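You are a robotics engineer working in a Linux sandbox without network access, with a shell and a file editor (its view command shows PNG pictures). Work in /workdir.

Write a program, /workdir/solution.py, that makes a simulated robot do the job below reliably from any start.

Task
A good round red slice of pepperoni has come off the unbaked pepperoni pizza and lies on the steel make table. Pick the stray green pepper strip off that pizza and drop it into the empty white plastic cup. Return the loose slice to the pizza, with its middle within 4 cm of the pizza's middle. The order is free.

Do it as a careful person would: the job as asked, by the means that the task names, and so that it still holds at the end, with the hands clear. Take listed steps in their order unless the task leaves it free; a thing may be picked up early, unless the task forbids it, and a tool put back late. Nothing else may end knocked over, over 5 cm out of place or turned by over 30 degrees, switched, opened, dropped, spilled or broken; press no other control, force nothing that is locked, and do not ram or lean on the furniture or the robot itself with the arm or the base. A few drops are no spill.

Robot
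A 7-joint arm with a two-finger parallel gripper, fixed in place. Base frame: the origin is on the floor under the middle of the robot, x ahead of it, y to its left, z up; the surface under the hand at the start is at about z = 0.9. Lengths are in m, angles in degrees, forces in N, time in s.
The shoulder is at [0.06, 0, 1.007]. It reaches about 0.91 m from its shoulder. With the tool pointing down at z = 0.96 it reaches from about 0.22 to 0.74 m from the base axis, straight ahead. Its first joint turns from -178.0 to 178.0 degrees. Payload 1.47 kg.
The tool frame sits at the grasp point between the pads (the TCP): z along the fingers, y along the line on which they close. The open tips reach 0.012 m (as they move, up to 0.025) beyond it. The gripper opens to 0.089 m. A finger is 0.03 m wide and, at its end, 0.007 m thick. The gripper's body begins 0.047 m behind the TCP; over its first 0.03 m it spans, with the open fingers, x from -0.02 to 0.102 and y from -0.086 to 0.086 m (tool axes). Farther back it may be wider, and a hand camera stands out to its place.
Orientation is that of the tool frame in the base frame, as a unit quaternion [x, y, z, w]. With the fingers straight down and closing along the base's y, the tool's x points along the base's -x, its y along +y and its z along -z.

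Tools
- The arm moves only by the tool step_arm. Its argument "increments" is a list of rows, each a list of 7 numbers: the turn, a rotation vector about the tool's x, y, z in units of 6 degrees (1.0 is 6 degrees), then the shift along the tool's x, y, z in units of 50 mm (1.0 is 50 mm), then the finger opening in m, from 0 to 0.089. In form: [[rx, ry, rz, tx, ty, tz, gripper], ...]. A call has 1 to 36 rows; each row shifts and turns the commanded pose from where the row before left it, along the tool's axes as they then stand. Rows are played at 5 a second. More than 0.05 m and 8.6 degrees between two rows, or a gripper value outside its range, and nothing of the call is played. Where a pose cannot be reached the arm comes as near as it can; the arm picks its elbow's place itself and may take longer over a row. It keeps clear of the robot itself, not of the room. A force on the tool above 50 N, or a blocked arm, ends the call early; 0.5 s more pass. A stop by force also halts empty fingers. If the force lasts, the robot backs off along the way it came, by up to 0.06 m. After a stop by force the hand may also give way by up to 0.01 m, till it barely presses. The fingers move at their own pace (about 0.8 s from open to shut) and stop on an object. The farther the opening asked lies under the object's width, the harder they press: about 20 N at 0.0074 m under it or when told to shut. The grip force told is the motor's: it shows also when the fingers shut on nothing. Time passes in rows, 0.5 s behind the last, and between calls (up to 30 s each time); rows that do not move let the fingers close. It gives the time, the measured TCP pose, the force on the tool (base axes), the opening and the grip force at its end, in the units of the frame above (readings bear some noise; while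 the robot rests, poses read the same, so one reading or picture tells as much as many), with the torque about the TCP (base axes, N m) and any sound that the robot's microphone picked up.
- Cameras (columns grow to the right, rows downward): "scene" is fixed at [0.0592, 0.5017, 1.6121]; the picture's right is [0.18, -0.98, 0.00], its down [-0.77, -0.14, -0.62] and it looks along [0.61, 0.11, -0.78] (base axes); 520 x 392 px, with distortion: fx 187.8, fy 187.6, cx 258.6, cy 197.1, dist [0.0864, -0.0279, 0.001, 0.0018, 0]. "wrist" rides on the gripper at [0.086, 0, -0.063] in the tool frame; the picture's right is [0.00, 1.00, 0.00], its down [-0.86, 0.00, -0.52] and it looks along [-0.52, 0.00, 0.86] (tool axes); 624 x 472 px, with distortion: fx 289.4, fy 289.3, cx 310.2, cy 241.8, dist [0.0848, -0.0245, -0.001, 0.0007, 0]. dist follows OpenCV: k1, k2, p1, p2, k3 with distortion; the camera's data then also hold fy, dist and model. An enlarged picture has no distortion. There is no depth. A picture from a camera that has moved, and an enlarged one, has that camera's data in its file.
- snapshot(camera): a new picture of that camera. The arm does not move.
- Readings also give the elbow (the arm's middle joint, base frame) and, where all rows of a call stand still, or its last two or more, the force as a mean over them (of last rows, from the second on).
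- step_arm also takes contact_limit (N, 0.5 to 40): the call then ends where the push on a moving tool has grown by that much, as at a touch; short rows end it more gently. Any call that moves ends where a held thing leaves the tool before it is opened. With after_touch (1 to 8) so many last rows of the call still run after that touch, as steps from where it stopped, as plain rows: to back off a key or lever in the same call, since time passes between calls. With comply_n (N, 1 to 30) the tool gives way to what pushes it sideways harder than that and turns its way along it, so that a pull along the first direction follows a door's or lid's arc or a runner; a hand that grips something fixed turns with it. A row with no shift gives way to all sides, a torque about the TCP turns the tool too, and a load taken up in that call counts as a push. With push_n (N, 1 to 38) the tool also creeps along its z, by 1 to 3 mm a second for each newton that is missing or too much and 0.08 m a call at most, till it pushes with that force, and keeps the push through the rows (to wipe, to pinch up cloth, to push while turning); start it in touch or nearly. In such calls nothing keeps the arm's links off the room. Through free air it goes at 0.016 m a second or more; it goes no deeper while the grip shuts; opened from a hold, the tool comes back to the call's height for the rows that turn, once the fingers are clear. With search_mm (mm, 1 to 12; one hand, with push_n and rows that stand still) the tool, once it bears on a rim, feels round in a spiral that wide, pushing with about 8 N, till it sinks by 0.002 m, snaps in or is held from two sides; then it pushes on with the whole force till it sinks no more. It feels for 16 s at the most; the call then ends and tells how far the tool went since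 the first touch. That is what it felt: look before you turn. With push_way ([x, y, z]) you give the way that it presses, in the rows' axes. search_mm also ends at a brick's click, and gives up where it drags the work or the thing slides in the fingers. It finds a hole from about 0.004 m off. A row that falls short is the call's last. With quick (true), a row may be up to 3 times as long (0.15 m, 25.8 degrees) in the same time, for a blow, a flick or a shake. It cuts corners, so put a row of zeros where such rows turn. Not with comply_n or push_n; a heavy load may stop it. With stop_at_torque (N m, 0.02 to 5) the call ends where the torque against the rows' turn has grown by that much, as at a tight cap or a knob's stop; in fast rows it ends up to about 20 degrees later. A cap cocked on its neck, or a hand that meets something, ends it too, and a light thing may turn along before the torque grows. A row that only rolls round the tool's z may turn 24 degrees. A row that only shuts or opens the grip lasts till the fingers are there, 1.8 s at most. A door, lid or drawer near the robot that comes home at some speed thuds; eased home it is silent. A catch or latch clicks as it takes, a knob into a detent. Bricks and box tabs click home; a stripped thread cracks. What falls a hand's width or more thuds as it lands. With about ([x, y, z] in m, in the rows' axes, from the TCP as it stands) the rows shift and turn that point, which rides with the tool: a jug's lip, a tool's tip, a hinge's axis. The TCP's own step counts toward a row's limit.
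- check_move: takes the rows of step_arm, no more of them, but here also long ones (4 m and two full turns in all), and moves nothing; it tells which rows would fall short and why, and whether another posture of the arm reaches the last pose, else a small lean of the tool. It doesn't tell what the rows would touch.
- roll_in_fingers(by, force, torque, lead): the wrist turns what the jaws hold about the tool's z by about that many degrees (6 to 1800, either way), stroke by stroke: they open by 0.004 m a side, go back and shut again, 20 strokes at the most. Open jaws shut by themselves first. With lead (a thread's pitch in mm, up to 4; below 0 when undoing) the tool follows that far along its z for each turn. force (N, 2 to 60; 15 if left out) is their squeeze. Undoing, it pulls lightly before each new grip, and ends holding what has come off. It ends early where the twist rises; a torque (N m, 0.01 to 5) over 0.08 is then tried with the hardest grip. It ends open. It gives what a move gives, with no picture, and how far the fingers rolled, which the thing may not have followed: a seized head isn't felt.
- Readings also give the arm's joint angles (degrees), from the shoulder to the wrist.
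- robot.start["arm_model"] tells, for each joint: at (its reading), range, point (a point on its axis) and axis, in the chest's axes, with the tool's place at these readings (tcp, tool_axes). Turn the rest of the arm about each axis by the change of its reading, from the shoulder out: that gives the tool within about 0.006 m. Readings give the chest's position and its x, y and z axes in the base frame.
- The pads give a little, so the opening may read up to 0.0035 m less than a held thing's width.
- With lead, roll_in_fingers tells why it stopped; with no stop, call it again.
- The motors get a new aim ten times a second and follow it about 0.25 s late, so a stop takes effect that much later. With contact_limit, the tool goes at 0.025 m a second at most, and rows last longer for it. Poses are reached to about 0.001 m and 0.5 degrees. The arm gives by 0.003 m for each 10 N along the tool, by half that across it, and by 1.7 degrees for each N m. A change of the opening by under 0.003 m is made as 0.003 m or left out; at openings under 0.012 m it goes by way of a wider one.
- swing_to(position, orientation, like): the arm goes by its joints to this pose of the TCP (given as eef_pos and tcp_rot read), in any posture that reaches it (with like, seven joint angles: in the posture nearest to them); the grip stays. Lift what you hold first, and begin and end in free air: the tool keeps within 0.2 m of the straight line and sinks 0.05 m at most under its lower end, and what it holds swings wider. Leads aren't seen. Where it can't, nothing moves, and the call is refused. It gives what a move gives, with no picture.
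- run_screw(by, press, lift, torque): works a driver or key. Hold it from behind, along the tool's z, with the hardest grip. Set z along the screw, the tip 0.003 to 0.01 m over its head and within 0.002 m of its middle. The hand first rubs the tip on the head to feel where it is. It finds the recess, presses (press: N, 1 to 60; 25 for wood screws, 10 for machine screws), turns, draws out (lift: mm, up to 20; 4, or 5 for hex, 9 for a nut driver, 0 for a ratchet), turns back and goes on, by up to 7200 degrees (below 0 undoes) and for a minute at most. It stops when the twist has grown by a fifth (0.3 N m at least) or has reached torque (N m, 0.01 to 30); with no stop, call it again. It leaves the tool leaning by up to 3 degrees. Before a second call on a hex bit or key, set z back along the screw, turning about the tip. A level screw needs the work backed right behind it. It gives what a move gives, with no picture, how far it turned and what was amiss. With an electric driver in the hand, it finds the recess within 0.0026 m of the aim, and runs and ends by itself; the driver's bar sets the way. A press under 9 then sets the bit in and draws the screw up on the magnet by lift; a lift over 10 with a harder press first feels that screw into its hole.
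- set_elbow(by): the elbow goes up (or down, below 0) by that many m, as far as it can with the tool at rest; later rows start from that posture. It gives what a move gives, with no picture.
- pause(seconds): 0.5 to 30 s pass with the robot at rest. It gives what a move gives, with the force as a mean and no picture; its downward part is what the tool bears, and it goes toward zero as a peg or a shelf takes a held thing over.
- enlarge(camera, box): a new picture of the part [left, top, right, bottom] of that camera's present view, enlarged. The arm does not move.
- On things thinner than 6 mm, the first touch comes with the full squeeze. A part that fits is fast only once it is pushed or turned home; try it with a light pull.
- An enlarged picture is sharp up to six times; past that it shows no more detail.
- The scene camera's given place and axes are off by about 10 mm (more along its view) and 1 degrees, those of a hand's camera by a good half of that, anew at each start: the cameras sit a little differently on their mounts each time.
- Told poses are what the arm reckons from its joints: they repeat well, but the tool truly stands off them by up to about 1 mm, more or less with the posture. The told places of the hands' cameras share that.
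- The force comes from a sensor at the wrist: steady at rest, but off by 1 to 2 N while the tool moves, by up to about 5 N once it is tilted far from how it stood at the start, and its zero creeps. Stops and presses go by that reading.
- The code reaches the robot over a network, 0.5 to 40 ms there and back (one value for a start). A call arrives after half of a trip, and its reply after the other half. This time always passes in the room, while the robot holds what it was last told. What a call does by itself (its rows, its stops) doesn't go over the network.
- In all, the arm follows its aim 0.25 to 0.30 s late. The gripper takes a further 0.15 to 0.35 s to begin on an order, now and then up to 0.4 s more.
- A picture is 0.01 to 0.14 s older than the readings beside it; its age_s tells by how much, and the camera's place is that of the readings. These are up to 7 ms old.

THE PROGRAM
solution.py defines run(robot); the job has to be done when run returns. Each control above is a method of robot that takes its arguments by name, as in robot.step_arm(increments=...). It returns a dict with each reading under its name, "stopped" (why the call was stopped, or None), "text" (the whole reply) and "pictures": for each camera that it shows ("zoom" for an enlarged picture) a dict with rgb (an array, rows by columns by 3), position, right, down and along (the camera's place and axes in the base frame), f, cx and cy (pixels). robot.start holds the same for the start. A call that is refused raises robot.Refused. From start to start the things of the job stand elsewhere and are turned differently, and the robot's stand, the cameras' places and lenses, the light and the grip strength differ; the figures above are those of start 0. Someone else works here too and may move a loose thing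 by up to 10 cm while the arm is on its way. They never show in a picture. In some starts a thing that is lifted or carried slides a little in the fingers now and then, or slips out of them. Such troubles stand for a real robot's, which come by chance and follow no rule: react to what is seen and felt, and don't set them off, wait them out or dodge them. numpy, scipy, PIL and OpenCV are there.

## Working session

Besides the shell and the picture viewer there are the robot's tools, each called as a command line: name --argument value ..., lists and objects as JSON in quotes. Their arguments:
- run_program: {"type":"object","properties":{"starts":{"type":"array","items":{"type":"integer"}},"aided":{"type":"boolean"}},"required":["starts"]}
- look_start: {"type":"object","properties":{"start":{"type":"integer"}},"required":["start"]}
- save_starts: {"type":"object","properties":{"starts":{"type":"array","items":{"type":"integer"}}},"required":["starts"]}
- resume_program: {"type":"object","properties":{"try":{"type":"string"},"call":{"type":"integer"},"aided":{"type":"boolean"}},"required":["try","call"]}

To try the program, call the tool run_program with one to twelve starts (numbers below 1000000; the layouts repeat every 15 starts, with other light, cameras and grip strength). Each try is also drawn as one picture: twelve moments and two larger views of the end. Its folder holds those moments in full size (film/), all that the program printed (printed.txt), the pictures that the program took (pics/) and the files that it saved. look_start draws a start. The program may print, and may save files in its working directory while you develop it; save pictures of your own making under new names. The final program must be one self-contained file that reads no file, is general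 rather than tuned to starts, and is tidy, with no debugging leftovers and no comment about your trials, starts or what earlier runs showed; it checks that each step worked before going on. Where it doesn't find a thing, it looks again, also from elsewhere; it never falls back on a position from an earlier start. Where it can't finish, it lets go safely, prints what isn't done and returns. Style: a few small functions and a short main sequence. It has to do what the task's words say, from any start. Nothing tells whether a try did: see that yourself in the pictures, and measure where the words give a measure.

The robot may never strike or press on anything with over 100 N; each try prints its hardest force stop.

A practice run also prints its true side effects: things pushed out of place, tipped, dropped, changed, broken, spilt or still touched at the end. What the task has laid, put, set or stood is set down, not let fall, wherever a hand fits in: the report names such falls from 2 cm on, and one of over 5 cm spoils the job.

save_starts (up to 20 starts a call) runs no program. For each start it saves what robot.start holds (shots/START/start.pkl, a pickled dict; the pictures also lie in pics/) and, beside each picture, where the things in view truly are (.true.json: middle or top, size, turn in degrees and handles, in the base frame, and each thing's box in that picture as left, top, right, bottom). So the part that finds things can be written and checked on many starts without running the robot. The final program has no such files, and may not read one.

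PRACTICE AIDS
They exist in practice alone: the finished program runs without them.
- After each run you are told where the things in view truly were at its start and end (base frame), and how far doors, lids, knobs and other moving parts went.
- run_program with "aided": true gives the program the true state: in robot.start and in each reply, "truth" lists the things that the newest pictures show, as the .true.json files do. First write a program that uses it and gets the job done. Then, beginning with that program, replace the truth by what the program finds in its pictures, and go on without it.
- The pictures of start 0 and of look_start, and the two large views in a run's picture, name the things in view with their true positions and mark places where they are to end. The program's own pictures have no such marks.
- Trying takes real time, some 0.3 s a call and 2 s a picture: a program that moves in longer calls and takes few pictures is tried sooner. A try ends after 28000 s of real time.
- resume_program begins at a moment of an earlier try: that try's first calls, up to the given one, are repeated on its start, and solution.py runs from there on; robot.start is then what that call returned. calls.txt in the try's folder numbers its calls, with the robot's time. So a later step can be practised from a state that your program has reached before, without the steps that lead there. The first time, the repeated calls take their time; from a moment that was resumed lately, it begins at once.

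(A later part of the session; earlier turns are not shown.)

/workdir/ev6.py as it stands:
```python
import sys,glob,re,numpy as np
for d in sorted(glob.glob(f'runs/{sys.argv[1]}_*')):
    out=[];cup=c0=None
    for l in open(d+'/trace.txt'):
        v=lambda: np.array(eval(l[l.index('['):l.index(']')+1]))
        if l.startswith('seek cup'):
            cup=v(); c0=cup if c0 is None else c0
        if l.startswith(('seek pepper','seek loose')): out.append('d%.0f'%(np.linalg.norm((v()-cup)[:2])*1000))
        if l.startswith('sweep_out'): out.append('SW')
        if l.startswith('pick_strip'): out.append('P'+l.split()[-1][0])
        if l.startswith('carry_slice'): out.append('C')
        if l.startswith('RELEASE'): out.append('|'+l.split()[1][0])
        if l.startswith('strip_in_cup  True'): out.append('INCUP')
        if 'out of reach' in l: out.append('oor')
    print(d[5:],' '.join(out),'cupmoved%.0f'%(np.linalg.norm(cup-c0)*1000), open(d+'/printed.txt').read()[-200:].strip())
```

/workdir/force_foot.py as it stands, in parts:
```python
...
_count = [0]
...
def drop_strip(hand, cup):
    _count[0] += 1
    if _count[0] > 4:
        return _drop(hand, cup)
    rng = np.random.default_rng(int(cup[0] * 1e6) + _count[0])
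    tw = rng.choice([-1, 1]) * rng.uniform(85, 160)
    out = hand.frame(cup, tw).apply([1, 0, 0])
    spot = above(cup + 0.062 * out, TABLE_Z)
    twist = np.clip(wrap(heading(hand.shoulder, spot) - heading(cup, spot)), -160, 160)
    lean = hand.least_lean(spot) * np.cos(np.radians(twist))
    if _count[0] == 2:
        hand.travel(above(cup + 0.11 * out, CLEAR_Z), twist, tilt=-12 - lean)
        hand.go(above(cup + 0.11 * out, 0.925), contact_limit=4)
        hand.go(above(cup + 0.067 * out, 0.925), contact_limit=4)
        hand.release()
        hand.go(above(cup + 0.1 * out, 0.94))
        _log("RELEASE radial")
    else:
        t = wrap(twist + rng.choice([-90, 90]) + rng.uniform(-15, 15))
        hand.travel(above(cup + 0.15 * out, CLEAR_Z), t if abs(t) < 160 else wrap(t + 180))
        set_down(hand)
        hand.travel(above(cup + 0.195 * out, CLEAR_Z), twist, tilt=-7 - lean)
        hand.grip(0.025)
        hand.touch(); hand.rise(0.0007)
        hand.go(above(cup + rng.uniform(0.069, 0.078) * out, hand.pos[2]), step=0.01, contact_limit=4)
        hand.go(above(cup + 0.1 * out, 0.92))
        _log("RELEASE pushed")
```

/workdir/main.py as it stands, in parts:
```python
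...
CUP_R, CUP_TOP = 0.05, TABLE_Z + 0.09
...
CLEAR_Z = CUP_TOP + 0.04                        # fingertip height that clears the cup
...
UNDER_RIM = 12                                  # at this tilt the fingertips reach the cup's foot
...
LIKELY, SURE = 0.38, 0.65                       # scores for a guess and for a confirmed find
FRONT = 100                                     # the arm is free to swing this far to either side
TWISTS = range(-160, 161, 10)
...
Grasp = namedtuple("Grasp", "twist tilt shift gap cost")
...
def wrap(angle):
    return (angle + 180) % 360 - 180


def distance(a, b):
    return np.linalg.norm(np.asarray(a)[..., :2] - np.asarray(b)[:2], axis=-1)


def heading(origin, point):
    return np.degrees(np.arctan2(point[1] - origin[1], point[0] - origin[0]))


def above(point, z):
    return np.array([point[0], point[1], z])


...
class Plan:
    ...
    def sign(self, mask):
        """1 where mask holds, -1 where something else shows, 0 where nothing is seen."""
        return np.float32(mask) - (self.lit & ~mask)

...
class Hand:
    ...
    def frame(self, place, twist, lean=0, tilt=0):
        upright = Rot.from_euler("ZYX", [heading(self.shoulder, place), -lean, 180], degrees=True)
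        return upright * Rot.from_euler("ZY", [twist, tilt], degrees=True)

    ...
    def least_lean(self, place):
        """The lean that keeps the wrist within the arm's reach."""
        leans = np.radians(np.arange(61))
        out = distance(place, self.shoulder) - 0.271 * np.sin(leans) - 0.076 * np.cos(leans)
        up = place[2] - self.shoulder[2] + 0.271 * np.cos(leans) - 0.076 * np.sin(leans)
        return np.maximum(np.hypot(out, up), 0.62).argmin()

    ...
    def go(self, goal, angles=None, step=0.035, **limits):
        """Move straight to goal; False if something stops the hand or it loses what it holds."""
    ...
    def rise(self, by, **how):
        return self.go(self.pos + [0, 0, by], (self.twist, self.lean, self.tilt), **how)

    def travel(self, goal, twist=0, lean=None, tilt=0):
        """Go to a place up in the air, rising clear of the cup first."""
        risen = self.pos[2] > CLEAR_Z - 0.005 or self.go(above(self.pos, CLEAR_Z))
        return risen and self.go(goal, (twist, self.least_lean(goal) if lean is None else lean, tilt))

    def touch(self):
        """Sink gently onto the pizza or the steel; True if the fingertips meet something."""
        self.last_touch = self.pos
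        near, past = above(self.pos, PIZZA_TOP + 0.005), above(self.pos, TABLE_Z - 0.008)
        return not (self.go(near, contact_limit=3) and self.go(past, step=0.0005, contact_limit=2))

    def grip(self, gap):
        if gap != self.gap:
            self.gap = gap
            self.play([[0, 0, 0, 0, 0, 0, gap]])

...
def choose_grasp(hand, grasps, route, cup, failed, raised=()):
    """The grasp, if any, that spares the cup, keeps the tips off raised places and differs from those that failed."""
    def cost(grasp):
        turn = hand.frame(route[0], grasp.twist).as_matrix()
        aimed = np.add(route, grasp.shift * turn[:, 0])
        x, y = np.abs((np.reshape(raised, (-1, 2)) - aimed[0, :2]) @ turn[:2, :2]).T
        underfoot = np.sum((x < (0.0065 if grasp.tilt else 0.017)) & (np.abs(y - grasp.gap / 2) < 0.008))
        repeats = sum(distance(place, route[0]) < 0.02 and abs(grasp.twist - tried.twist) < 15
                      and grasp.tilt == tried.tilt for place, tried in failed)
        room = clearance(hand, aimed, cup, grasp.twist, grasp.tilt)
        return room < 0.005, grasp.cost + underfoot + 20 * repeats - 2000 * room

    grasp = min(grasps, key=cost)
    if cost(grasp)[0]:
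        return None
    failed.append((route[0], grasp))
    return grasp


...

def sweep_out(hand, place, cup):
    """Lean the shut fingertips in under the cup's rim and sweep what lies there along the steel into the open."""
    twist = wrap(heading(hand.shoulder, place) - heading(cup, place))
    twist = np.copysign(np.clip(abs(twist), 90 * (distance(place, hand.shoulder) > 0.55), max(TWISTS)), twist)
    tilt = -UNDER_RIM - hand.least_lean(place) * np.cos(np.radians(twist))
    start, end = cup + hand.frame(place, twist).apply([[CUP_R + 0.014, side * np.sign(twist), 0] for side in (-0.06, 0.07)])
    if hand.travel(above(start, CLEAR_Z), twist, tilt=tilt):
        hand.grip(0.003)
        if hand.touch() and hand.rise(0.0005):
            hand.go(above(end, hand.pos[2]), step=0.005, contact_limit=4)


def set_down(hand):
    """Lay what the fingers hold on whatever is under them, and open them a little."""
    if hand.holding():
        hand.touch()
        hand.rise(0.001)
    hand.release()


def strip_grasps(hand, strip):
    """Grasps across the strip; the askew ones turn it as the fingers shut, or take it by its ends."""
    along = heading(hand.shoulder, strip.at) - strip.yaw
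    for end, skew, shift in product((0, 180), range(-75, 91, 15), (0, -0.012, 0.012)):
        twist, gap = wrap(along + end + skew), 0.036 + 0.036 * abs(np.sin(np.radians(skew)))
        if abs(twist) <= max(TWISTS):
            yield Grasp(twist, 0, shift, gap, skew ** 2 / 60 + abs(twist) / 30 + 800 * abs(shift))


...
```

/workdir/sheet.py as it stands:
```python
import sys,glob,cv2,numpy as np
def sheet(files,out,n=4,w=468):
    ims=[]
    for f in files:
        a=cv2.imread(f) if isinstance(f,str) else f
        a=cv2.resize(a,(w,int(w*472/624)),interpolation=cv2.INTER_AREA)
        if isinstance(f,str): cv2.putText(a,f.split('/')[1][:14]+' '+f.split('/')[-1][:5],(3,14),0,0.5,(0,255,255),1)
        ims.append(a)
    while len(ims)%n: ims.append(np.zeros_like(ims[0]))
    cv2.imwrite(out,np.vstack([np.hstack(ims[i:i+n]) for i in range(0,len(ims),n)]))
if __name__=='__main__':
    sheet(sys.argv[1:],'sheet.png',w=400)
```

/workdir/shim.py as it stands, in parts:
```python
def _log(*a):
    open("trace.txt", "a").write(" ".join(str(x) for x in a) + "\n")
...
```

```bash
cd /workdir && python3 ev6.py 044; for s in 306 307 310 311; do echo == $s; grep -n "RELEASE\|sweep_out\|seek pepper\|seek cup\|choose_grasp\|pick_strip" runs/044_start$s/trace.txt | head -48 | cut -c1-90 | paste - - - ; done
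```

```text
044_start306 d505 PT |p d240 PT |r d84 PT |p d57 SW d101 PT |p d134 PT INCUP d205 C cupmoved17 
044_start307 d333 PT |p d141 C cupmoved1 Not done: the pepper strip is not in the cup (the pepper strip was not found).
044_start310 d439 PT |p d129 PF d130 PF d130 PF d131 PF d135 PF d131 PF d132 PF d134 PF d131 PF d131 PF d134 PF d133 PF d134 PF d135 PF d135 PF d135 PF d132 PF d138 PF d134 PF d139 PF d133 PF d136 PF d136 PF d209 C cupmoved7 Not done: the pepper strip is not in the cup (it could not be taken up and kept in the fingers).
044_start311 d249 PT |p d148 PT |r d79 PT |p d53 SW d111 PT |p d132 PT INCUP d175 C cupmoved13 
== 306
10:seek cup [0.697, 0.294, 0.99] s0.82 y0	15:seek pepper strip [0.203, 0.4, 0.915] s1.00 y130	16:choose_grasp  tw-59 ti0 sh0 g36
28:pick_strip  True	39:RELEASE pushed	44:seek cup [0.698, 0.295, 0.99] s0.82 y0
50:seek pepper strip [0.541, 0.114, 0.9] s1.00 y132	51:choose_grasp  tw61 ti0 sh0 g36	63:pick_strip  True
70:RELEASE radial	75:seek cup [0.701, 0.287, 0.99] s0.83 y0	79:seek pepper strip [0.657, 0.359, 0.9] s1.00 y127
80:choose_grasp  tw-96 ti0 sh12 g36	92:pick_strip  True	107:RELEASE pushed
112:seek cup [0.707, 0.288, 0.99] s0.84 y0	118:seek pepper strip [0.65, 0.295, 0.9] s1.00 y91	119:choose_grasp  None
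126:sweep_out  None	131:seek cup [0.707, 0.283, 0.99] s0.83 y0	137:seek pepper strip [0.643, 0.205, 0.9] s1.00 y156
138:choose_grasp  tw103 ti0 sh12 g67	151:pick_strip  True	166:RELEASE pushed
171:seek cup [0.711, 0.284, 0.99] s0.84 y0	175:seek pepper strip [0.577, 0.285, 0.9] s1.00 y67	176:choose_grasp  tw157 ti0 sh12 g45
188:pick_strip  True	199:seek cup [0.708, 0.281, 0.99] s0.81 y0	213:choose_grasp  tw-120 ti0 sh0 g52
== 307
10:seek cup [0.51, 0.148, 0.99] s0.88 y0	15:seek pepper strip [0.319, 0.421, 0.915] s1.00 y128	16:choose_grasp  tw-70 ti0 sh0 g36
28:pick_strip  True	43:RELEASE pushed	48:seek cup [0.511, 0.149, 0.99] s0.87 y0
84:choose_grasp  tw-80 ti0 sh0 g52		
== 310
10:seek cup [0.749, 0.309, 0.99] s0.85 y0	15:seek pepper strip [0.324, 0.419, 0.915] s1.00 y130	16:choose_grasp  tw-72 ti0 sh0 g36
28:pick_strip  True	43:RELEASE pushed	48:seek cup [0.75, 0.306, 0.99] s0.81 y0
52:seek pepper strip [0.707, 0.428, 0.9] s1.00 y80	53:choose_grasp  tw-46 ti0 sh0 g36	66:pick_strip  False
71:seek cup [0.75, 0.305, 0.99] s0.81 y0	75:seek pepper strip [0.713, 0.43, 0.9] s1.00 y86	76:choose_grasp  tw-68 ti0 sh0 g45
89:pick_strip  False	94:seek cup [0.75, 0.304, 0.99] s0.82 y0	98:seek pepper strip [0.718, 0.43, 0.9] s1.00 y92
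99:choose_grasp  tw-29 ti0 sh0 g54	112:pick_strip  False	117:seek cup [0.75, 0.305, 0.99] s0.83 y0
121:seek pepper strip [0.716, 0.432, 0.9] s1.00 y94	122:choose_grasp  tw-90 ti0 sh0 g54	135:pick_strip  False
140:seek cup [0.75, 0.305, 0.99] s0.79 y0	144:seek pepper strip [0.719, 0.436, 0.9] s1.00 y95	145:choose_grasp  tw-46 ti0 sh0 g45
158:pick_strip  False	163:seek cup [0.75, 0.306, 0.99] s0.82 y0	167:seek pepper strip [0.72, 0.434, 0.9] s1.00 y95
168:choose_grasp  tw-62 ti0 sh0 g36	181:pick_strip  False	186:seek cup [0.749, 0.306, 0.99] s0.81 y0
190:seek pepper strip [0.721, 0.435, 0.9] s1.00 y98	191:choose_grasp  tw-110 ti0 sh0 g61	204:pick_strip  False
209:seek cup [0.749, 0.305, 0.99] s0.82 y0	213:seek pepper strip [0.721, 0.436, 0.9] s1.00 y98	214:choose_grasp  tw-95 ti0 sh0 g54
227:pick_strip  False	232:seek cup [0.749, 0.305, 0.99] s0.81 y0	236:seek pepper strip [0.724, 0.434, 0.9] s1.00 y97
237:choose_grasp  tw-64 ti0 sh0 g36	250:pick_strip  False	255:seek cup [0.749, 0.307, 0.99] s0.81 y0
259:seek pepper strip [0.724, 0.436, 0.9] s1.00 y102	260:choose_grasp  tw-84 ti0 sh0 g45	273:pick_strip  False
278:seek cup [0.75, 0.306, 0.99] s0.82 y0	282:seek pepper strip [0.724, 0.437, 0.9] s1.00 y102	283:choose_grasp  tw-24 ti0 sh0 g61
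== 311
10:seek cup [0.397, 0.275, 0.99] s0.91 y0	15:seek pepper strip [0.164, 0.364, 0.915] s1.00 y128	16:choose_grasp  tw-54 ti0 sh0 g36
28:pick_strip  True	43:RELEASE pushed	48:seek cup [0.397, 0.275, 0.99] s0.90 y0
54:seek pepper strip [0.25, 0.291, 0.9] s1.00 y83	55:choose_grasp  tw-26 ti0 sh0 g36	67:pick_strip  True
74:RELEASE radial	79:seek cup [0.399, 0.282, 0.99] s0.90 y0	83:seek pepper strip [0.377, 0.206, 0.9] s1.00 y78
84:choose_grasp  tw135 ti0 sh12 g36	96:pick_strip  True	111:RELEASE pushed
116:seek cup [0.399, 0.284, 0.99] s0.90 y0	122:seek pepper strip [0.392, 0.231, 0.9] s1.00 y168	123:choose_grasp  None
130:sweep_out  None	135:seek cup [0.396, 0.287, 0.99] s0.91 y0	141:seek pepper strip [0.294, 0.243, 0.9] s1.00 y45
142:choose_grasp  tw-149 ti0 sh0 g54	154:pick_strip  True	169:RELEASE pushed
174:seek cup [0.397, 0.288, 0.99] s0.91 y0	178:seek pepper strip [0.265, 0.293, 0.9] s1.00 y104	179:choose_grasp  tw-79 ti0 sh0 g54
191:pick_strip  True	202:seek cup [0.397, 0.288, 0.99] s0.91 y0	216:choose_grasp  tw10 ti0 sh0 g52
```

```bash
cd /workdir && sed -n 49,115p runs/044_start310/trace.txt | cut -c1-150; echo; sed -n 28,52p runs/044_start307/trace.txt | cut -c1-150; ls runs/044_start310/pics/*wrist.png | sed -n 6,13p; python3 sheet.py $(ls runs/044_start310/pics/*wrist.png | sed -n 7,11p) $(ls runs/044_start307/pics/*wrist.png | sed -n 6,8p)
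```

```text
strip_in_cup  False
  t82 n3 [0.6814, 0.3826, 1.0996] tw0 l31 g88.9/89.0 f0.0 Fz0.3 
find_strip  [0.707, 0.428, 0.9] s1.00 y80
seek pepper strip [0.707, 0.428, 0.9] s1.00 y80
choose_grasp  tw-46 ti0 sh0 g36
  t84 n7 [0.7076, 0.4282, 1.0311] tw-46 l29 g88.9/89.0 f0.1 Fz1.0 
  t86 n1 [0.7077, 0.4284, 1.0296] tw-46 l29 g35.9/36.0 f0.1 Fz0.2 
  t91 n4 [0.7076, 0.4285, 0.9205] tw-46 l22 g35.9/36.0 f0.0 Fz0.5 
find_strip  [0.704, 0.43, 0.9] s1.00 y79
  t92 n1 [0.7046, 0.4298, 0.9201] tw-46 l22 g35.9/36.0 f0.0 Fz0.6 
  t92 n1 [0.7047, 0.4298, 0.9201] tw-46 l22 g35.9/36.0 f0.0 Fz0.6 
  t97 n57 [0.7053, 0.4299, 0.91] tw-46 l21 g35.9/36.0 f0.0 Fz0.7 stopped in row 21: the force on the tool
straddle  True
  t98 n1 [0.705, 0.4298, 0.9109] tw-46 l21 g35.9/36.0 f0.1 Fz0.3 
  t99 n1 [0.7051, 0.4298, 0.9118] tw-46 l21 g13.3/13.3 f0.0 Fz0.5 
  t100 n1 [0.7051, 0.4299, 0.9118] tw-46 l21 g3.9/5.0 f0.1 Fz0.4 
  t101 n3 [0.7054, 0.4299, 0.9317] tw-46 l21 g3.9/5.0 f0.1 Fz0.1 
pick_strip  False
  t104 n3 [0.7051, 0.4297, 1.0295] tw-46 l29 g3.9/5.0 f0.0 Fz0.6 
  t106 n9 [0.7223, 0.2931, 1.0992] tw0 l31 g3.9/5.0 f0.0 Fz0.1 
  t110 n1 [0.7227, 0.293, 1.1001] tw0 l31 g88.9/89.0 f0.0 Fz0.8 
find_cup  [0.75, 0.305, 0.99] s0.81 y0
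seek cup [0.75, 0.305, 0.99] s0.81 y0
strip_in_cup  False
  t112 n4 [0.6818, 0.41, 1.0994] tw0 l31 g88.9/89.0 f0.0 Fz0.6 
find_strip  [0.713, 0.43, 0.9] s1.00 y86
seek pepper strip [0.713, 0.43, 0.9] s1.00 y86
choose_grasp  tw-68 ti0 sh0 g45
  t114 n11 [0.7132, 0.43, 1.0306] tw-68 l31 g88.9/89.0 f0.0 Fz0.4 
  t116 n1 [0.7129, 0.4301, 1.0296] tw-68 l31 g44.7/45.3 f0.1 Fz0.2 
  t121 n4 [0.7127, 0.4304, 0.9201] tw-68 l24 g44.7/45.3 f0.0 Fz0.2 
find_strip  [0.71, 0.43, 0.9] s1.00 y88
  t122 n1 [0.7096, 0.4303, 0.9197] tw-68 l23 g44.7/45.3 f0.0 Fz0.6 
  t122 n1 [0.7098, 0.4298, 0.9197] tw-68 l23 g44.7/45.3 f0.1 Fz0.1 
  t126 n57 [0.7096, 0.43, 0.9118] tw-68 l22 g44.7/45.3 f0.0 Fz0.6 stopped in row 17: the force on the tool
straddle  True
  t128 n1 [0.7103, 0.4296, 0.9138] tw-68 l22 g44.7/45.3 f0.0 Fz1.1 
  t130 n1 [0.7095, 0.4295, 0.914] tw-68 l22 g12.7/13.3 f0.0 Fz0.3 
  t131 n1 [0.7096, 0.4296, 0.9142] tw-68 l22 g3.9/5.0 f0.3 Fz0.3 
  t132 n3 [0.7096, 0.4292, 0.9343] tw-68 l22 g3.9/5.0 f0.0 Fz-0.3 
pick_strip  False
  t134 n3 [0.7093, 0.4299, 1.0295] tw-68 l30 g3.9/5.0 f0.0 Fz0.5 
  t138 n14 [0.7221, 0.2933, 1.1003] tw0 l31 g3.9/5.0 f0.0 Fz0.6 
  t140 n1 [0.7222, 0.2934, 1.1001] tw0 l31 g88.4/89.0 f0.1 Fz0.4 
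find_cup  [0.75, 0.304, 0.99] s0.82 y0
seek cup [0.75, 0.304, 0.99] s0.82 y0
strip_in_cup  False
  t142 n4 [0.6837, 0.4101, 1.1001] tw0 l31 g88.4/89.0 f0.0 Fz1.4 
find_strip  [0.718, 0.43, 0.9] s1.00 y92
seek pepper strip [0.718, 0.43, 0.9] s1.00 y92
choose_grasp  tw-29 ti0 sh0 g54
  t144 n5 [0.7178, 0.43, 1.0298] tw-29 l31 g88.4/89.0 f0.1 Fz0.3 
  t145 n1 [0.7181, 0.4301, 1.0298] tw-29 l31 g53.6/54.0 f0.0 Fz0.4 
  t150 n4 [0.7179, 0.4297, 0.9207] tw-29 l24 g53.6/54.0 f0.2 Fz0.4 
find_strip  [0.714, 0.431, 0.9] s1.00 y94
  t151 n1 [0.714, 0.4302, 0.92] tw-29 l24 g53.6/54.0 f0.1 Fz0.5 
  t151 n1 [0.714, 0.4302, 0.9199] tw-29 l24 g53.6/54.0 f0.3 Fz0.5 
  t157 n57 [0.7133, 0.4293, 0.9095] tw-29 l23 g53.6/54.0 f0.0 Fz1.2 stopped in row 28: the force on the tool
straddle  True
  t158 n1 [0.7135, 0.4302, 0.9133] tw-29 l23 g53.6/54.0 f0.1 Fz0.8 
  t159 n1 [0.7131, 0.4301, 0.9128] tw-29 l23 g13.5/13.3 f0.1 Fz0.3 
  t160 n1 [0.7131, 0.4301, 0.9128] tw-29 l23 g4.7/5.0 f0.0 Fz0.1 
  t162 n3 [0.7128, 0.4301, 0.9326] tw-29 l23 g4.7/5.0 f0.0 Fz0.0 
pick_strip  False
  t164 n3 [0.7127, 0.4297, 1.028] tw-29 l31 g4.7/5.0 f0.0 Fz-0.4 
  t166 n7 [0.721, 0.2922, 1.099] tw0 l31 g4.7/5.0 f0.0 Fz0.7 
  t168 n1 [0.721, 0.2925, 1.1003] tw0 l31 g88.9/89.0 f0.1 Fz0.6 

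pick_strip  True
  t32 n3 [0.3201, 0.4221, 1.029] tw-70 l0 g15.8/13.3 f9.9 Fz-0.5 
  t41 n38 [0.3592, 0.1576, 1.0304] tw128 l0 g15.8/13.3 f10.4 Fz-0.1 
  t46 n4 [0.3598, 0.1583, 0.9201] tw128 l0 g15.8/13.3 f10.2 Fz0.3 
  t58 n57 [0.3598, 0.1579, 0.8931] tw128 l0 g16.5/13.3 f11.0 Fz2.9 
  t59 n1 [0.3593, 0.1576, 0.8928] tw128 l0 g16.5/13.3 f11.2 Fz1.1 
  t60 n1 [0.3593, 0.1576, 0.8928] tw128 l0 g28.4/28.5 f0.1 Fz0.2 
  t61 n4 [0.3593, 0.1583, 1.0299] tw128 l0 g28.4/28.5 f0.0 Fz0.4 
  t72 n47 [0.3148, 0.1607, 1.0297] tw-155 l0 g28.4/28.5 f0.1 Fz0.3 
  t73 n1 [0.3148, 0.1608, 1.0297] tw-155 l0 g24.4/25.0 f0.1 Fz0.2 
  t78 n4 [0.3144, 0.1605, 0.9201] tw-155 l0 g24.4/25.0 f0.0 Fz0.4 
  t91 n57 [0.3122, 0.16, 0.8918] tw-155 l0 g24.4/25.0 f0.0 Fz0.4 
  t91 n1 [0.3123, 0.16, 0.8918] tw-155 l0 g24.4/25.0 f0.1 Fz0.3 
  t94 n13 [0.3638, 0.1558, 0.8916] tw-155 l0 g24.4/25.0 f0.0 Fz0.6 stopped in row 7: the force on the tool 
  t95 n2 [0.4107, 0.1551, 0.9205] tw-155 l0 g24.4/25.0 f0.1 Fz0.5 
RELEASE pushed
  t97 n4 [0.4101, 0.1554, 1.0311] tw-155 l0 g24.4/25.0 f0.0 Fz0.3 
  t102 n26 [0.4811, 0.1377, 1.1009] tw0 l31 g24.4/25.0 f0.0 Fz0.6 
  t105 n1 [0.4811, 0.1378, 1.1006] tw0 l31 g88.8/89.0 f0.0 Fz0.6 
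find_cup  [0.511, 0.149, 0.99] s0.87 y0
seek cup [0.511, 0.149, 0.99] s0.87 y0
strip_in_cup  False
  t106 n3 [0.3826, 0.1427, 1.1005] tw0 l31 g88.8/89.0 f0.1 Fz0.7 
find_strip  None
  t108 n4 [0.3431, 0.2687, 1.1011] tw0 l31 g88.8/89.0 f0.1 Fz0.6 
runs/044_start310/pics/015_wrist.png
runs/044_start310/pics/050_wrist.png
runs/044_start310/pics/052_wrist.png
runs/044_start310/pics/058_wrist.png
runs/044_start310/pics/074_wrist.png
runs/044_start310/pics/076_wrist.png
runs/044_start310/pics/081_wrist.png
runs/044_start310/pics/097_wrist.png
```

View /workdir/sheet.png

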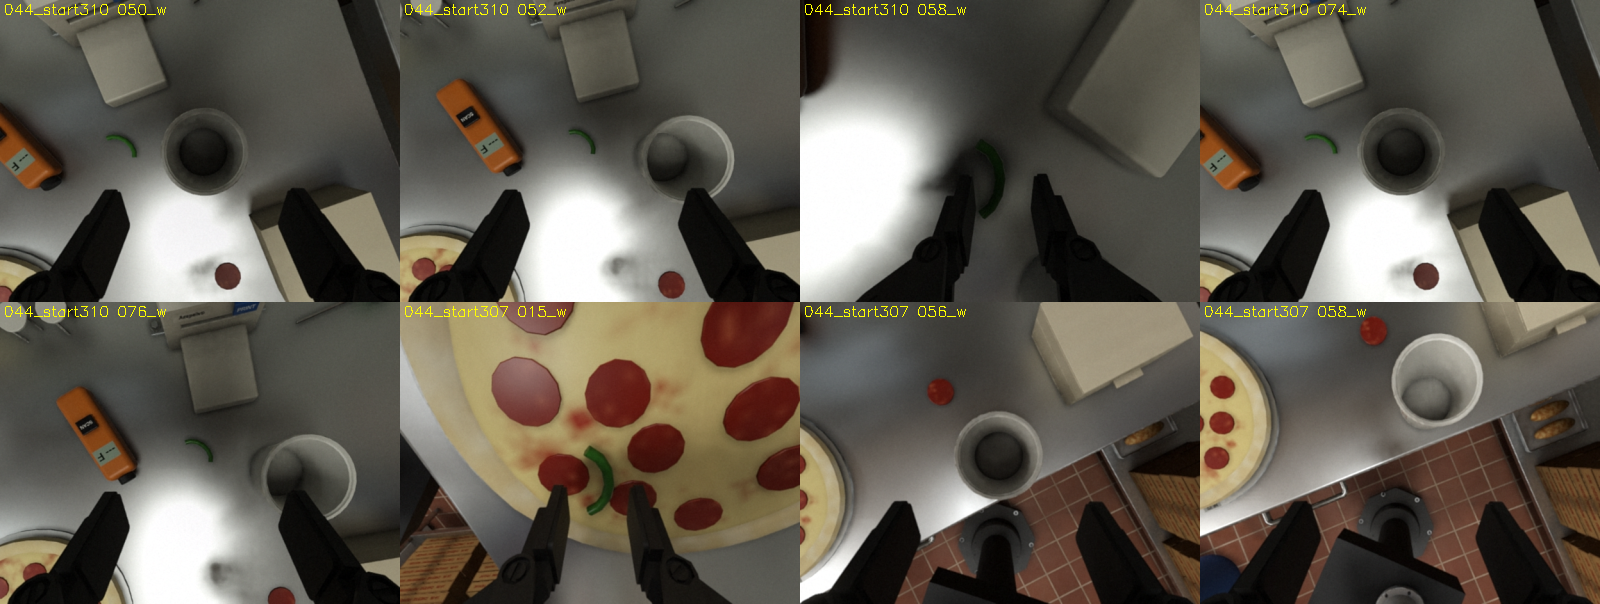

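```bash
cd /workdir && python3 - <<'EOF'
s = open('main.py').read()
a = s.index('def sweep_out('); b = s.index('def set_down(')
s = s[:a] + '''def sweep_out(hand, place, cup):
    """With the shut fingertips, sweep a thing from under the cup's rim or from far out to where it can be grasped."""
    far = distance(place, hand.shoulder) > EASY_REACH
    twist = wrap(heading(hand.shoulder, place) - heading(cup, place))
    twist = np.copysign(np.clip(abs(twist), 90 * far, max(TWISTS)), twist)
    tilt = -UNDER_RIM - hand.least_lean(place) * np.cos(np.radians(twist))
    aside, ahead, _ = hand.frame(place, twist).as_matrix().T
    place = place + aside * max(CUP_R + 0.014 - aside @ (place - cup), 0)
    ahead = ahead * np.sign(twist if far else -twist)
    if hand.travel(above(place - 0.055 * ahead, CLEAR_Z), twist, tilt=tilt):
        hand.grip(0.003)
        if hand.touch() and hand.rise(0.0005):
            hand.go(hand.pos + 0.125 * ahead, step=0.005, contact_limit=4)


''' + s[b:]
s = s.replace('''FRONT = 100  ''', '''EASY_REACH = 0.55                               # this far from the shoulder the hand can lean any way
FRONT = 100  ''')
s = s.replace('''    grasp = min(grasps, key=cost)
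    if cost(grasp)[0]:
        return None
''', '''    grasp = min(grasps, key=cost, default=None)
    if grasp is None or cost(grasp)[0]:
        return None
''')
s = s.replace('''    """Grasps across the strip; the askew ones turn it as the fingers shut, or take it by its ends."""''',
 '''    """Upright grasps across the strip; the askew ones turn it as the fingers shut, or take it by its ends."""''')
s = s.replace('''        if abs(twist) <= max(TWISTS):
            yield Grasp(twist, 0, shift, gap,''', '''        if abs(twist) <= max(TWISTS) and hand.least_lean(strip.at) < 5:
            yield Grasp(twist, 0, shift, gap,''')
open('main.py','w').write(s)
t = open('force_foot.py').read()
t = t.replace('''    tw = rng.choice([-1, 1]) * rng.uniform(85, 160)
    out = hand.frame(cup, tw).apply([1, 0, 0])
''', '''    if _count[0] == 1: _count.append(hand.last_touch[:2].sum() / 2 ** 0.5)
    while True:
        tw = rng.choice([-1, 1]) * rng.uniform(85 if cup[0] > 0.55 else 40, 160)
        out = hand.frame(cup, tw).apply([1, 0, 0])
        if (cup + 0.195 * out)[:2].sum() / 2 ** 0.5 > _count[1] - 0.11: break
    if _count[0] == 1 and cup[0] > 0.6:
        hand.travel(above(cup + 0.125 * hand.frame(cup, -rng.uniform(50, 80)).apply([1, 0, 0]), CLEAR_Z), rng.uniform(-30, 30))
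        set_down(hand)
        return _log("RELEASE far")
''').replace("_count[0] == 2", "_count[0] == 3").replace("rng.uniform(0.069, 0.078)", "rng.uniform(0.072, 0.08)").replace("cup + 0.067 * out", "cup + 0.072 * out")
open('force_foot.py','w').write(t)
EOF
cat main.py shim.py force_foot.py > solution.py; awk 'length>120' main.py; python3 -c "import ast;ast.parse(open('/workdir/solution.py').read())"
```

```text
(no output)
```

run_program --starts '[306,307,310,311,303,309]'

```text
start 306: the program ran to its end; ended at 478 s after 250 calls; force stops 0; side effects: none; picture: runs/045_start306/film.png
truly, at the start (base frame, m): green pepper strip middle [0.204, 0.402, 0.916], turned -51.0 degrees; cheese cup middle [0.696, 0.294, 0.945], turned 83.0 degrees; pepperoni slice middle [0.53, 0.182, 0.901], turned 17.0 degrees; unbaked pepperoni pizza middle [0.208, 0.477, 0.909], turned 20.0 degrees; pizza screen middle [0.208, 0.477, 0.902], turned -45.0 degrees
truly, at the end (base frame, m): cheese cup middle [0.705, 0.333, 0.945], turned 91.0 degrees; pepperoni slice middle [0.26, 0.432, 0.916], turned 41.0 degrees; unbaked pepperoni pizza middle [0.207, 0.476, 0.909], turned 19.0 degrees; takeaway wing box lid middle [0.685, 0.021, 0.958], turned to -0.0 degrees (shut 0.0, open 150.0); takeaway wing box middle [0.686, 0.021, 0.92], turned -45.0 degrees
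truly, parts that move: make table right drawer slides from 0 (shut) to 343 (open) mm: 0 at the start, 0 to 0 on the way, 0 at the end; infrared thermometer button slides from 0 (shut) to 2 (open) mm: -0 at the start, -0 to -0 on the way, -0 at the end; takeaway wing box lid turns from 0 (shut) to 150 (open) degrees: -0 at the start, -0 to -0 on the way, -0 at the end; ticket print button slides from 0 (shut) to 2 (open) mm: -0 at the start, -0 to -0 on the way, -0 at the end; ticket printer lid turns from 0 (shut) to 88 (open) degrees: -0 at the start, -0 to -0 on the way, -0 at the end
Not done: the slice is not in the middle of the pizza (the loose slice was not found).

start 307: the program ran to its end; ended at 519 s after 256 calls; force stops 0; side effects: none; picture: runs/045_start307/film.png
truly, at the start (base frame, m): green pepper strip middle [0.321, 0.421, 0.916], turned -51.0 degrees; cheese cup middle [0.51, 0.147, 0.945], turned -138.0 degrees; pepperoni slice middle [0.582, 0.271, 0.901], turned 12.0 degrees; unbaked pepperoni pizza middle [0.324, 0.496, 0.909], turned 20.0 degrees
truly, at the end (base frame, m): cheese cup middle [0.495, 0.152, 0.945], turned -135.0 degrees; pepperoni slice middle [0.326, 0.495, 0.916], turned 47.0 degrees; unbaked pepperoni pizza middle [0.324, 0.496, 0.909], turned 20.0 degrees; pizza screen middle [0.324, 0.496, 0.902], turned -45.0 degrees; infrared thermometer middle [0.634, 0.574, 0.916], turned 155.0 degrees
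truly, parts that move: make table right drawer slides from 0 (shut) to 343 (open) mm: 0 at the start, 0 to 0 on the way, 0 at the end; takeaway wing box lid turns from 0 (shut) to 150 (open) degrees: -0 at the start, -0 to -0 on the way, -0 at the end; infrared thermometer button slides from 0 (shut) to 2 (open) mm: -0 at the start, -0 to -0 on the way, -0 at the end

start 310: the program ran to its end; ended at 713 s after 332 calls; force stops 0; side effects: none; picture: runs/045_start310/film.png
truly, at the start (base frame, m): green pepper strip middle [0.323, 0.419, 0.916], turned -51.0 degrees; cheese cup middle [0.746, 0.304, 0.945], turned 8.0 degrees; pepperoni slice middle [0.571, 0.183, 0.901], turned 106.0 degrees; unbaked pepperoni pizza middle [0.326, 0.494, 0.909], turned 20.0 degrees
truly, at the end (base frame, m): green pepper strip middle [0.756, 0.423, 0.908], turned -139.0 degrees; cheese cup middle [0.746, 0.304, 0.945], turned 8.0 degrees; pepperoni slice middle [0.323, 0.497, 0.915], turned 149.0 degrees; unbaked pepperoni pizza middle [0.326, 0.493, 0.909], turned 19.0 degrees; pizza screen middle [0.326, 0.494, 0.902], turned -45.0 degrees; infrared thermometer middle [0.636, 0.572, 0.916], turned 155.0 degrees
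truly, parts that move: make table right drawer slides from 0 (shut) to 343 (open) mm: 0 at the start, 0 to 0 on the way, 0 at the end; takeaway wing box lid turns from 0 (shut) to 150 (open) degrees: -0 at the start, -0 to -0 on the way, -0 at the end; ticket print button slides from 0 (shut) to 2 (open) mm: -0 at the start, -0 to -0 on the way, -0 at the end; infrared thermometer button slides from 0 (shut) to 2 (open) mm: -0 at the start, -0 to -0 on the way, -0 at the end
Not done: the pepper strip is not in the cup (it could not be taken up and kept in the fingers).

start 311: the program ran to its end; ended at 371 s after 185 calls; force stops 0; side effects: none; picture: runs/045_start311/film.png
truly, at the start (base frame, m): green pepper strip middle [0.167, 0.365, 0.916], turned -51.0 degrees; cheese cup middle [0.396, 0.273, 0.945], turned -152.0 degrees; pepperoni slice middle [0.525, 0.165, 0.901], turned -160.0 degrees; unbaked pepperoni pizza middle [0.17, 0.439, 0.909], turned 20.0 degrees; pizza screen middle [0.17, 0.439, 0.902], turned -45.0 degrees
truly, at the end (base frame, m): cheese cup middle [0.309, 0.242, 0.945], turned -157.0 degrees; pepperoni slice middle [0.157, 0.453, 0.916], turned -102.0 degrees; unbaked pepperoni pizza middle [0.158, 0.451, 0.909], turned 20.0 degrees; pizza screen middle [0.164, 0.449, 0.902], turned -44.0 degrees; infrared thermometer middle [0.48, 0.517, 0.916], turned 155.0 degrees; infrared thermometer button middle [0.488, 0.536, 0.935], slid to -0.0 (shut 0.0, open 0.002); sauce spreading ladle middle [0.163, 0.825, 0.915], turned -37.0 degrees
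truly, parts that move: make table right drawer slides from 0 (shut) to 343 (open) mm: 0 at the start, 0 to 0 on the way, 0 at the end; infrared thermometer button slides from 0 (shut) to 2 (open) mm: -0 at the start, -0 to -0 on the way, -0 at the end; takeaway wing box lid turns from 0 (shut) to 150 (open) degrees: -0 at the start, -0 to -0 on the way, -0 at the end; ticket print button slides from 0 (shut) to 2 (open) mm: -0 at the start, -0 to -0 on the way, -0 at the end; ticket printer lid turns from 0 (shut) to 88 (open) degrees: -0 at the start, -0 to -0 on the way, -0 at the end; make table left drawer slides from 0 (shut) to 343 (open) mm: 0 at the start, 0 to 0 on the way, 0 at the end

start 303: the program ran to its end; ended at 448 s after 210 calls; force stops 0; side effects: none; picture: runs/045_start303/film.png
truly, at the start (base frame, m): green pepper strip middle [0.175, 0.497, 0.916], turned -51.0 degrees; cheese cup middle [0.576, 0.483, 0.945], turned -178.0 degrees; pepperoni slice middle [0.399, 0.405, 0.901], turned -38.0 degrees; unbaked pepperoni pizza middle [0.178, 0.571, 0.909], turned 20.0 degrees; pizza screen middle [0.178, 0.571, 0.902], turned -45.0 degrees
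truly, at the end (base frame, m): green pepper strip middle [0.649, 0.534, 0.912], turned 173.0 degrees; cheese cup middle [0.647, 0.52, 0.945], turned -178.0 degrees; pepperoni slice middle [0.179, 0.573, 0.916], turned -6.0 degrees; unbaked pepperoni pizza middle [0.178, 0.571, 0.909], turned 20.0 degrees; pizza screen middle [0.178, 0.571, 0.902], turned -45.0 degrees; infrared thermometer middle [0.487, 0.649, 0.916], turned 155.0 degrees; infrared thermometer button middle [0.496, 0.668, 0.935], slid to -0.0 (shut 0.0, open 0.002)
truly, parts that move: infrared thermometer button slides from 0 (shut) to 2 (open) mm: -0 at the start, -0 to -0 on the way, -0 at the end; make table right drawer slides from 0 (shut) to 343 (open) mm: 0 at the start, 0 to 0 on the way, 0 at the end; ticket print button slides from 0 (shut) to 2 (open) mm: -0 at the start, -0 to -0 on the way, -0 at the end; takeaway wing box lid turns from 0 (shut) to 150 (open) degrees: -0 at the start, -0 to -0 on the way, -0 at the end

start 309: the program ran to its end; ended at 472 s after 221 calls; force stops 0; side effects: none; picture: runs/045_start309/film.png
truly, at the start (base frame, m): green pepper strip middle [0.288, 0.384, 0.916], turned -51.0 degrees; cheese cup middle [0.644, 0.213, 0.945], turned -98.0 degrees; pepperoni slice middle [0.478, 0.06, 0.901], turned 65.0 degrees; unbaked pepperoni pizza middle [0.291, 0.458, 0.909], turned 20.0 degrees
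truly, at the end (base frame, m): cheese cup middle [0.651, 0.231, 0.945], turned -90.0 degrees; pepperoni slice middle [0.291, 0.458, 0.916], turned 121.0 degrees; unbaked pepperoni pizza middle [0.291, 0.458, 0.909], turned 20.0 degrees; pizza screen middle [0.291, 0.458, 0.902], turned -45.0 degrees; infrared thermometer middle [0.6, 0.536, 0.916], turned 155.0 degrees; infrared thermometer button middle [0.609, 0.555, 0.935], slid to -0.0 (shut 0.0, open 0.002)
truly, parts that move: make table right drawer slides from 0 (shut) to 343 (open) mm: 0 at the start, 0 to 0 on the way, 0 at the end; infrared thermometer button slides from 0 (shut) to 2 (open) mm: -0 at the start, -0 to -0 on the way, -0 at the end; takeaway wing box lid turns from 0 (shut) to 150 (open) degrees: -0 at the start, -0 to -0 on the way, -0 at the end; ticket print button slides from 0 (shut) to 2 (open) mm: -0 at the start, -0 to -0 on the way, -0 at the end; ticket printer lid turns from 0 (shut) to 88 (open) degrees: -0 at the start, -0 to -0 on the way, -0 at the end
```

```bash
cd /workdir && python3 ev6.py 045; for s in 306 307 311 303 309; do echo == $s; grep "RELEASE\|sweep_out\|seek cup" runs/045_start$s/trace.txt | sed 's/seek cup //; s/, 0.99.*/]/; s/  None//; s/RELEASE/R/' | head -30 | tr '\n' ' '; echo; done; echo; sed -n 36,92p runs/045_start310/trace.txt | cut -c1-130
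```

```text
045_start303 d406 PT |p d229 PT |p d127 SW d137 PT |r d81 PT |p d84 SW d117 PT INCUP d276 C cupmoved78 
045_start306 d505 PT |f d300 PT |p d70 PF d70 PT |r d90 PT |p d98 PT INCUP d235 C cupmoved44 Not done: the slice is not in the middle of the pizza (the loose slice was not found).
045_start307 d332 PT |p d53 SW d53 SW d53 SW d60 SW d77 PT |p d93 PT |r d76 PT |p d108 PF d107 PF d108 PT INCUP d110 C cupmoved16 
045_start309 d396 PT |f d126 PT |p d54 SW d101 PT |r d79 PF d79 PF d78 PT |p d150 PT INCUP d246 C cupmoved19 
045_start310 d436 PT |f d118 SW d119 SW d118 SW d119 SW d118 SW d117 SW d119 SW d119 SW d118 SW d117 SW d115 SW d120 SW d120 SW d119 SW d121 SW d117 SW d119 SW d118 SW d117 SW d118 SW d118 SW d119 SW d120 SW d208 C cupmoved5 Not done: the pepper strip is not in the cup (it could not be taken up and kept in the fingers).
045_start311 d248 PT |p d143 PT |p d147 PT |r d78 PT |p d130 PT INCUP d227 C cupmoved93 
== 306
[0.696, 0.292] R far [0.696, 0.293] R pushed [0.695, 0.293] [0.688, 0.325] R radial [0.712, 0.338] R pushed [0.705, 0.332] [0.706, 0.335] 
== 307
[0.511, 0.148] R pushed [0.511, 0.148] sweep_out [0.511, 0.148] sweep_out [0.511, 0.148] sweep_out [0.512, 0.146] sweep_out [0.511, 0.145] R pushed [0.511, 0.145] R radial [0.496, 0.154] R pushed [0.496, 0.154] [0.496, 0.154] [0.496, 0.153] [0.496, 0.154] 
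== 311
[0.397, 0.275] R pushed [0.308, 0.252] R pushed [0.307, 0.251] R radial [0.308, 0.241] R pushed [0.31, 0.243] [0.31, 0.243] 
== 303
[0.58, 0.486] R pushed [0.578, 0.485] R pushed [0.578, 0.485] sweep_out [0.578, 0.485] R radial [0.577, 0.49] R pushed [0.649, 0.52] sweep_out [0.649, 0.52] [0.65, 0.521] 
== 309
[0.646, 0.214] R far [0.646, 0.214] R pushed [0.65, 0.211] sweep_out [0.651, 0.208] R radial [0.654, 0.227] [0.655, 0.226] [0.655, 0.226] R pushed [0.653, 0.232] [0.653, 0.232] 

  t48 n5 [0.7183, 0.2931, 1.1005] tw0 l31 g28.3/28.1 f0.0 Fz0.5 
  t51 n1 [0.718, 0.293, 1.1004] tw0 l31 g88.9/89.0 f0.1 Fz0.4 
find_cup  [0.75, 0.305, 0.99] s0.83 y0
seek cup [0.75, 0.305, 0.99] s0.83 y0
strip_in_cup  False
  t52 n3 [0.695, 0.3901, 1.0999] tw0 l31 g88.9/89.0 f0.1 Fz0.1 
find_strip  [0.755, 0.423, 0.9] s1.00 y41
seek pepper strip [0.755, 0.423, 0.9] s1.00 y41
choose_grasp  None
  t56 n14 [0.8015, 0.453, 1.0299] tw-90 l53 g88.9/89.0 f0.1 Fz1.0 
  t58 n1 [0.8012, 0.4527, 1.0299] tw-90 l53 g2.3/3.0 f0.0 Fz0.6 
  t62 n4 [0.8011, 0.4524, 0.9367] tw-90 l47 g2.3/3.0 f0.1 Fz1.3 stopped in row 4: the force on the tool 
  t63 n1 [0.8018, 0.4525, 0.9366] tw-90 l47 g2.1/3.0 f0.0 Fz1.2 
  t68 n25 [0.6949, 0.3873, 0.9358] tw-90 l16 g2.3/3.0 f0.1 Fz-0.1 
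sweep_out  None
  t70 n3 [0.6946, 0.3866, 1.0265] tw-90 l23 g2.3/3.0 f0.1 Fz-0.5 
  t74 n17 [0.7238, 0.292, 1.0989] tw0 l31 g2.3/3.0 f0.1 Fz-0.1 
  t76 n1 [0.7237, 0.292, 1.0989] tw0 l31 g88.9/89.0 f0.0 Fz0.5 
find_cup  [0.75, 0.305, 0.99] s0.81 y0
seek cup [0.75, 0.305, 0.99] s0.81 y0
strip_in_cup  False
  t78 n3 [0.6967, 0.3867, 1.0997] tw0 l31 g88.9/89.0 f0.0 Fz0.9 
find_strip  [0.758, 0.424, 0.9] s1.00 y41
seek pepper strip [0.758, 0.424, 0.9] s1.00 y41
choose_grasp  None
  t81 n14 [0.8045, 0.4526, 1.0293] tw-90 l54 g88.9/89.0 f0.0 Fz0.6 
  t83 n1 [0.8045, 0.4526, 1.0294] tw-90 l54 g3.1/3.0 f0.1 Fz0.6 
  t88 n4 [0.805, 0.4525, 0.9371] tw-90 l49 g2.9/3.0 f0.1 Fz1.4 stopped in row 4: the force on the tool 
  t88 n1 [0.8048, 0.4524, 0.9371] tw-90 l49 g2.9/3.0 f0.1 Fz1.6 
  t94 n26 [0.6981, 0.3875, 0.9376] tw-90 l17 g3.1/3.0 f0.2 Fz-0.1 
sweep_out  None
  t95 n3 [0.6986, 0.3876, 1.0303] tw-90 l24 g3.1/3.0 f0.0 Fz0.8 
  t99 n17 [0.7236, 0.2934, 1.0993] tw0 l31 g3.1/3.0 f0.1 Fz0.3 
  t102 n1 [0.7238, 0.2932, 1.0996] tw0 l31 g88.9/89.0 f0.1 Fz0.5 
find_cup  [0.75, 0.305, 0.99] s0.81 y0
seek cup [0.75, 0.305, 0.99] s0.81 y0
strip_in_cup  False
  t104 n3 [0.6984, 0.3861, 1.0993] tw0 l31 g88.9/89.0 f0.1 Fz0.4 
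find_strip  [0.758, 0.423, 0.9] s1.00 y41
seek pepper strip [0.758, 0.423, 0.9] s1.00 y41
choose_grasp  None
  t108 n14 [0.8051, 0.451, 1.0298] tw-90 l54 g88.9/89.0 f0.2 Fz0.5 
  t110 n1 [0.8053, 0.4513, 1.0302] tw-90 l54 g3.1/3.0 f0.0 Fz0.6 
  t114 n4 [0.8054, 0.4513, 0.9372] tw-90 l48 g3.1/3.0 f0.0 Fz1.4 stopped in row 4: the force on the tool 
  t115 n1 [0.8051, 0.4513, 0.9371] tw-90 l48 g3.1/3.0 f0.1 Fz1.5 
  t120 n25 [0.6983, 0.3867, 0.9386] tw-90 l17 g3.1/3.0 f0.1 Fz0.6 
sweep_out  None
  t122 n3 [0.6992, 0.3871, 1.0301] tw-90 l23 g3.1/3.0 f0.0 Fz1.0 
  t126 n17 [0.7238, 0.2936, 1.0998] tw0 l31 g3.1/3.0 f0.0 Fz0.3 
  t129 n1 [0.7239, 0.2942, 1.1005] tw0 l31 g88.4/89.0 f0.1 Fz0.6 
find_cup  [0.75, 0.305, 0.99] s0.79 y0
seek cup [0.75, 0.305, 0.99] s0.79 y0
strip_in_cup  False
  t131 n3 [0.6976, 0.3876, 1.1006] tw0 l31 g88.4/89.0 f0.1 Fz0.3 
find_strip  [0.757, 0.424, 0.9] s1.00 y40
seek pepper strip [0.757, 0.424, 0.9] s1.00 y40
choose_grasp  None
```

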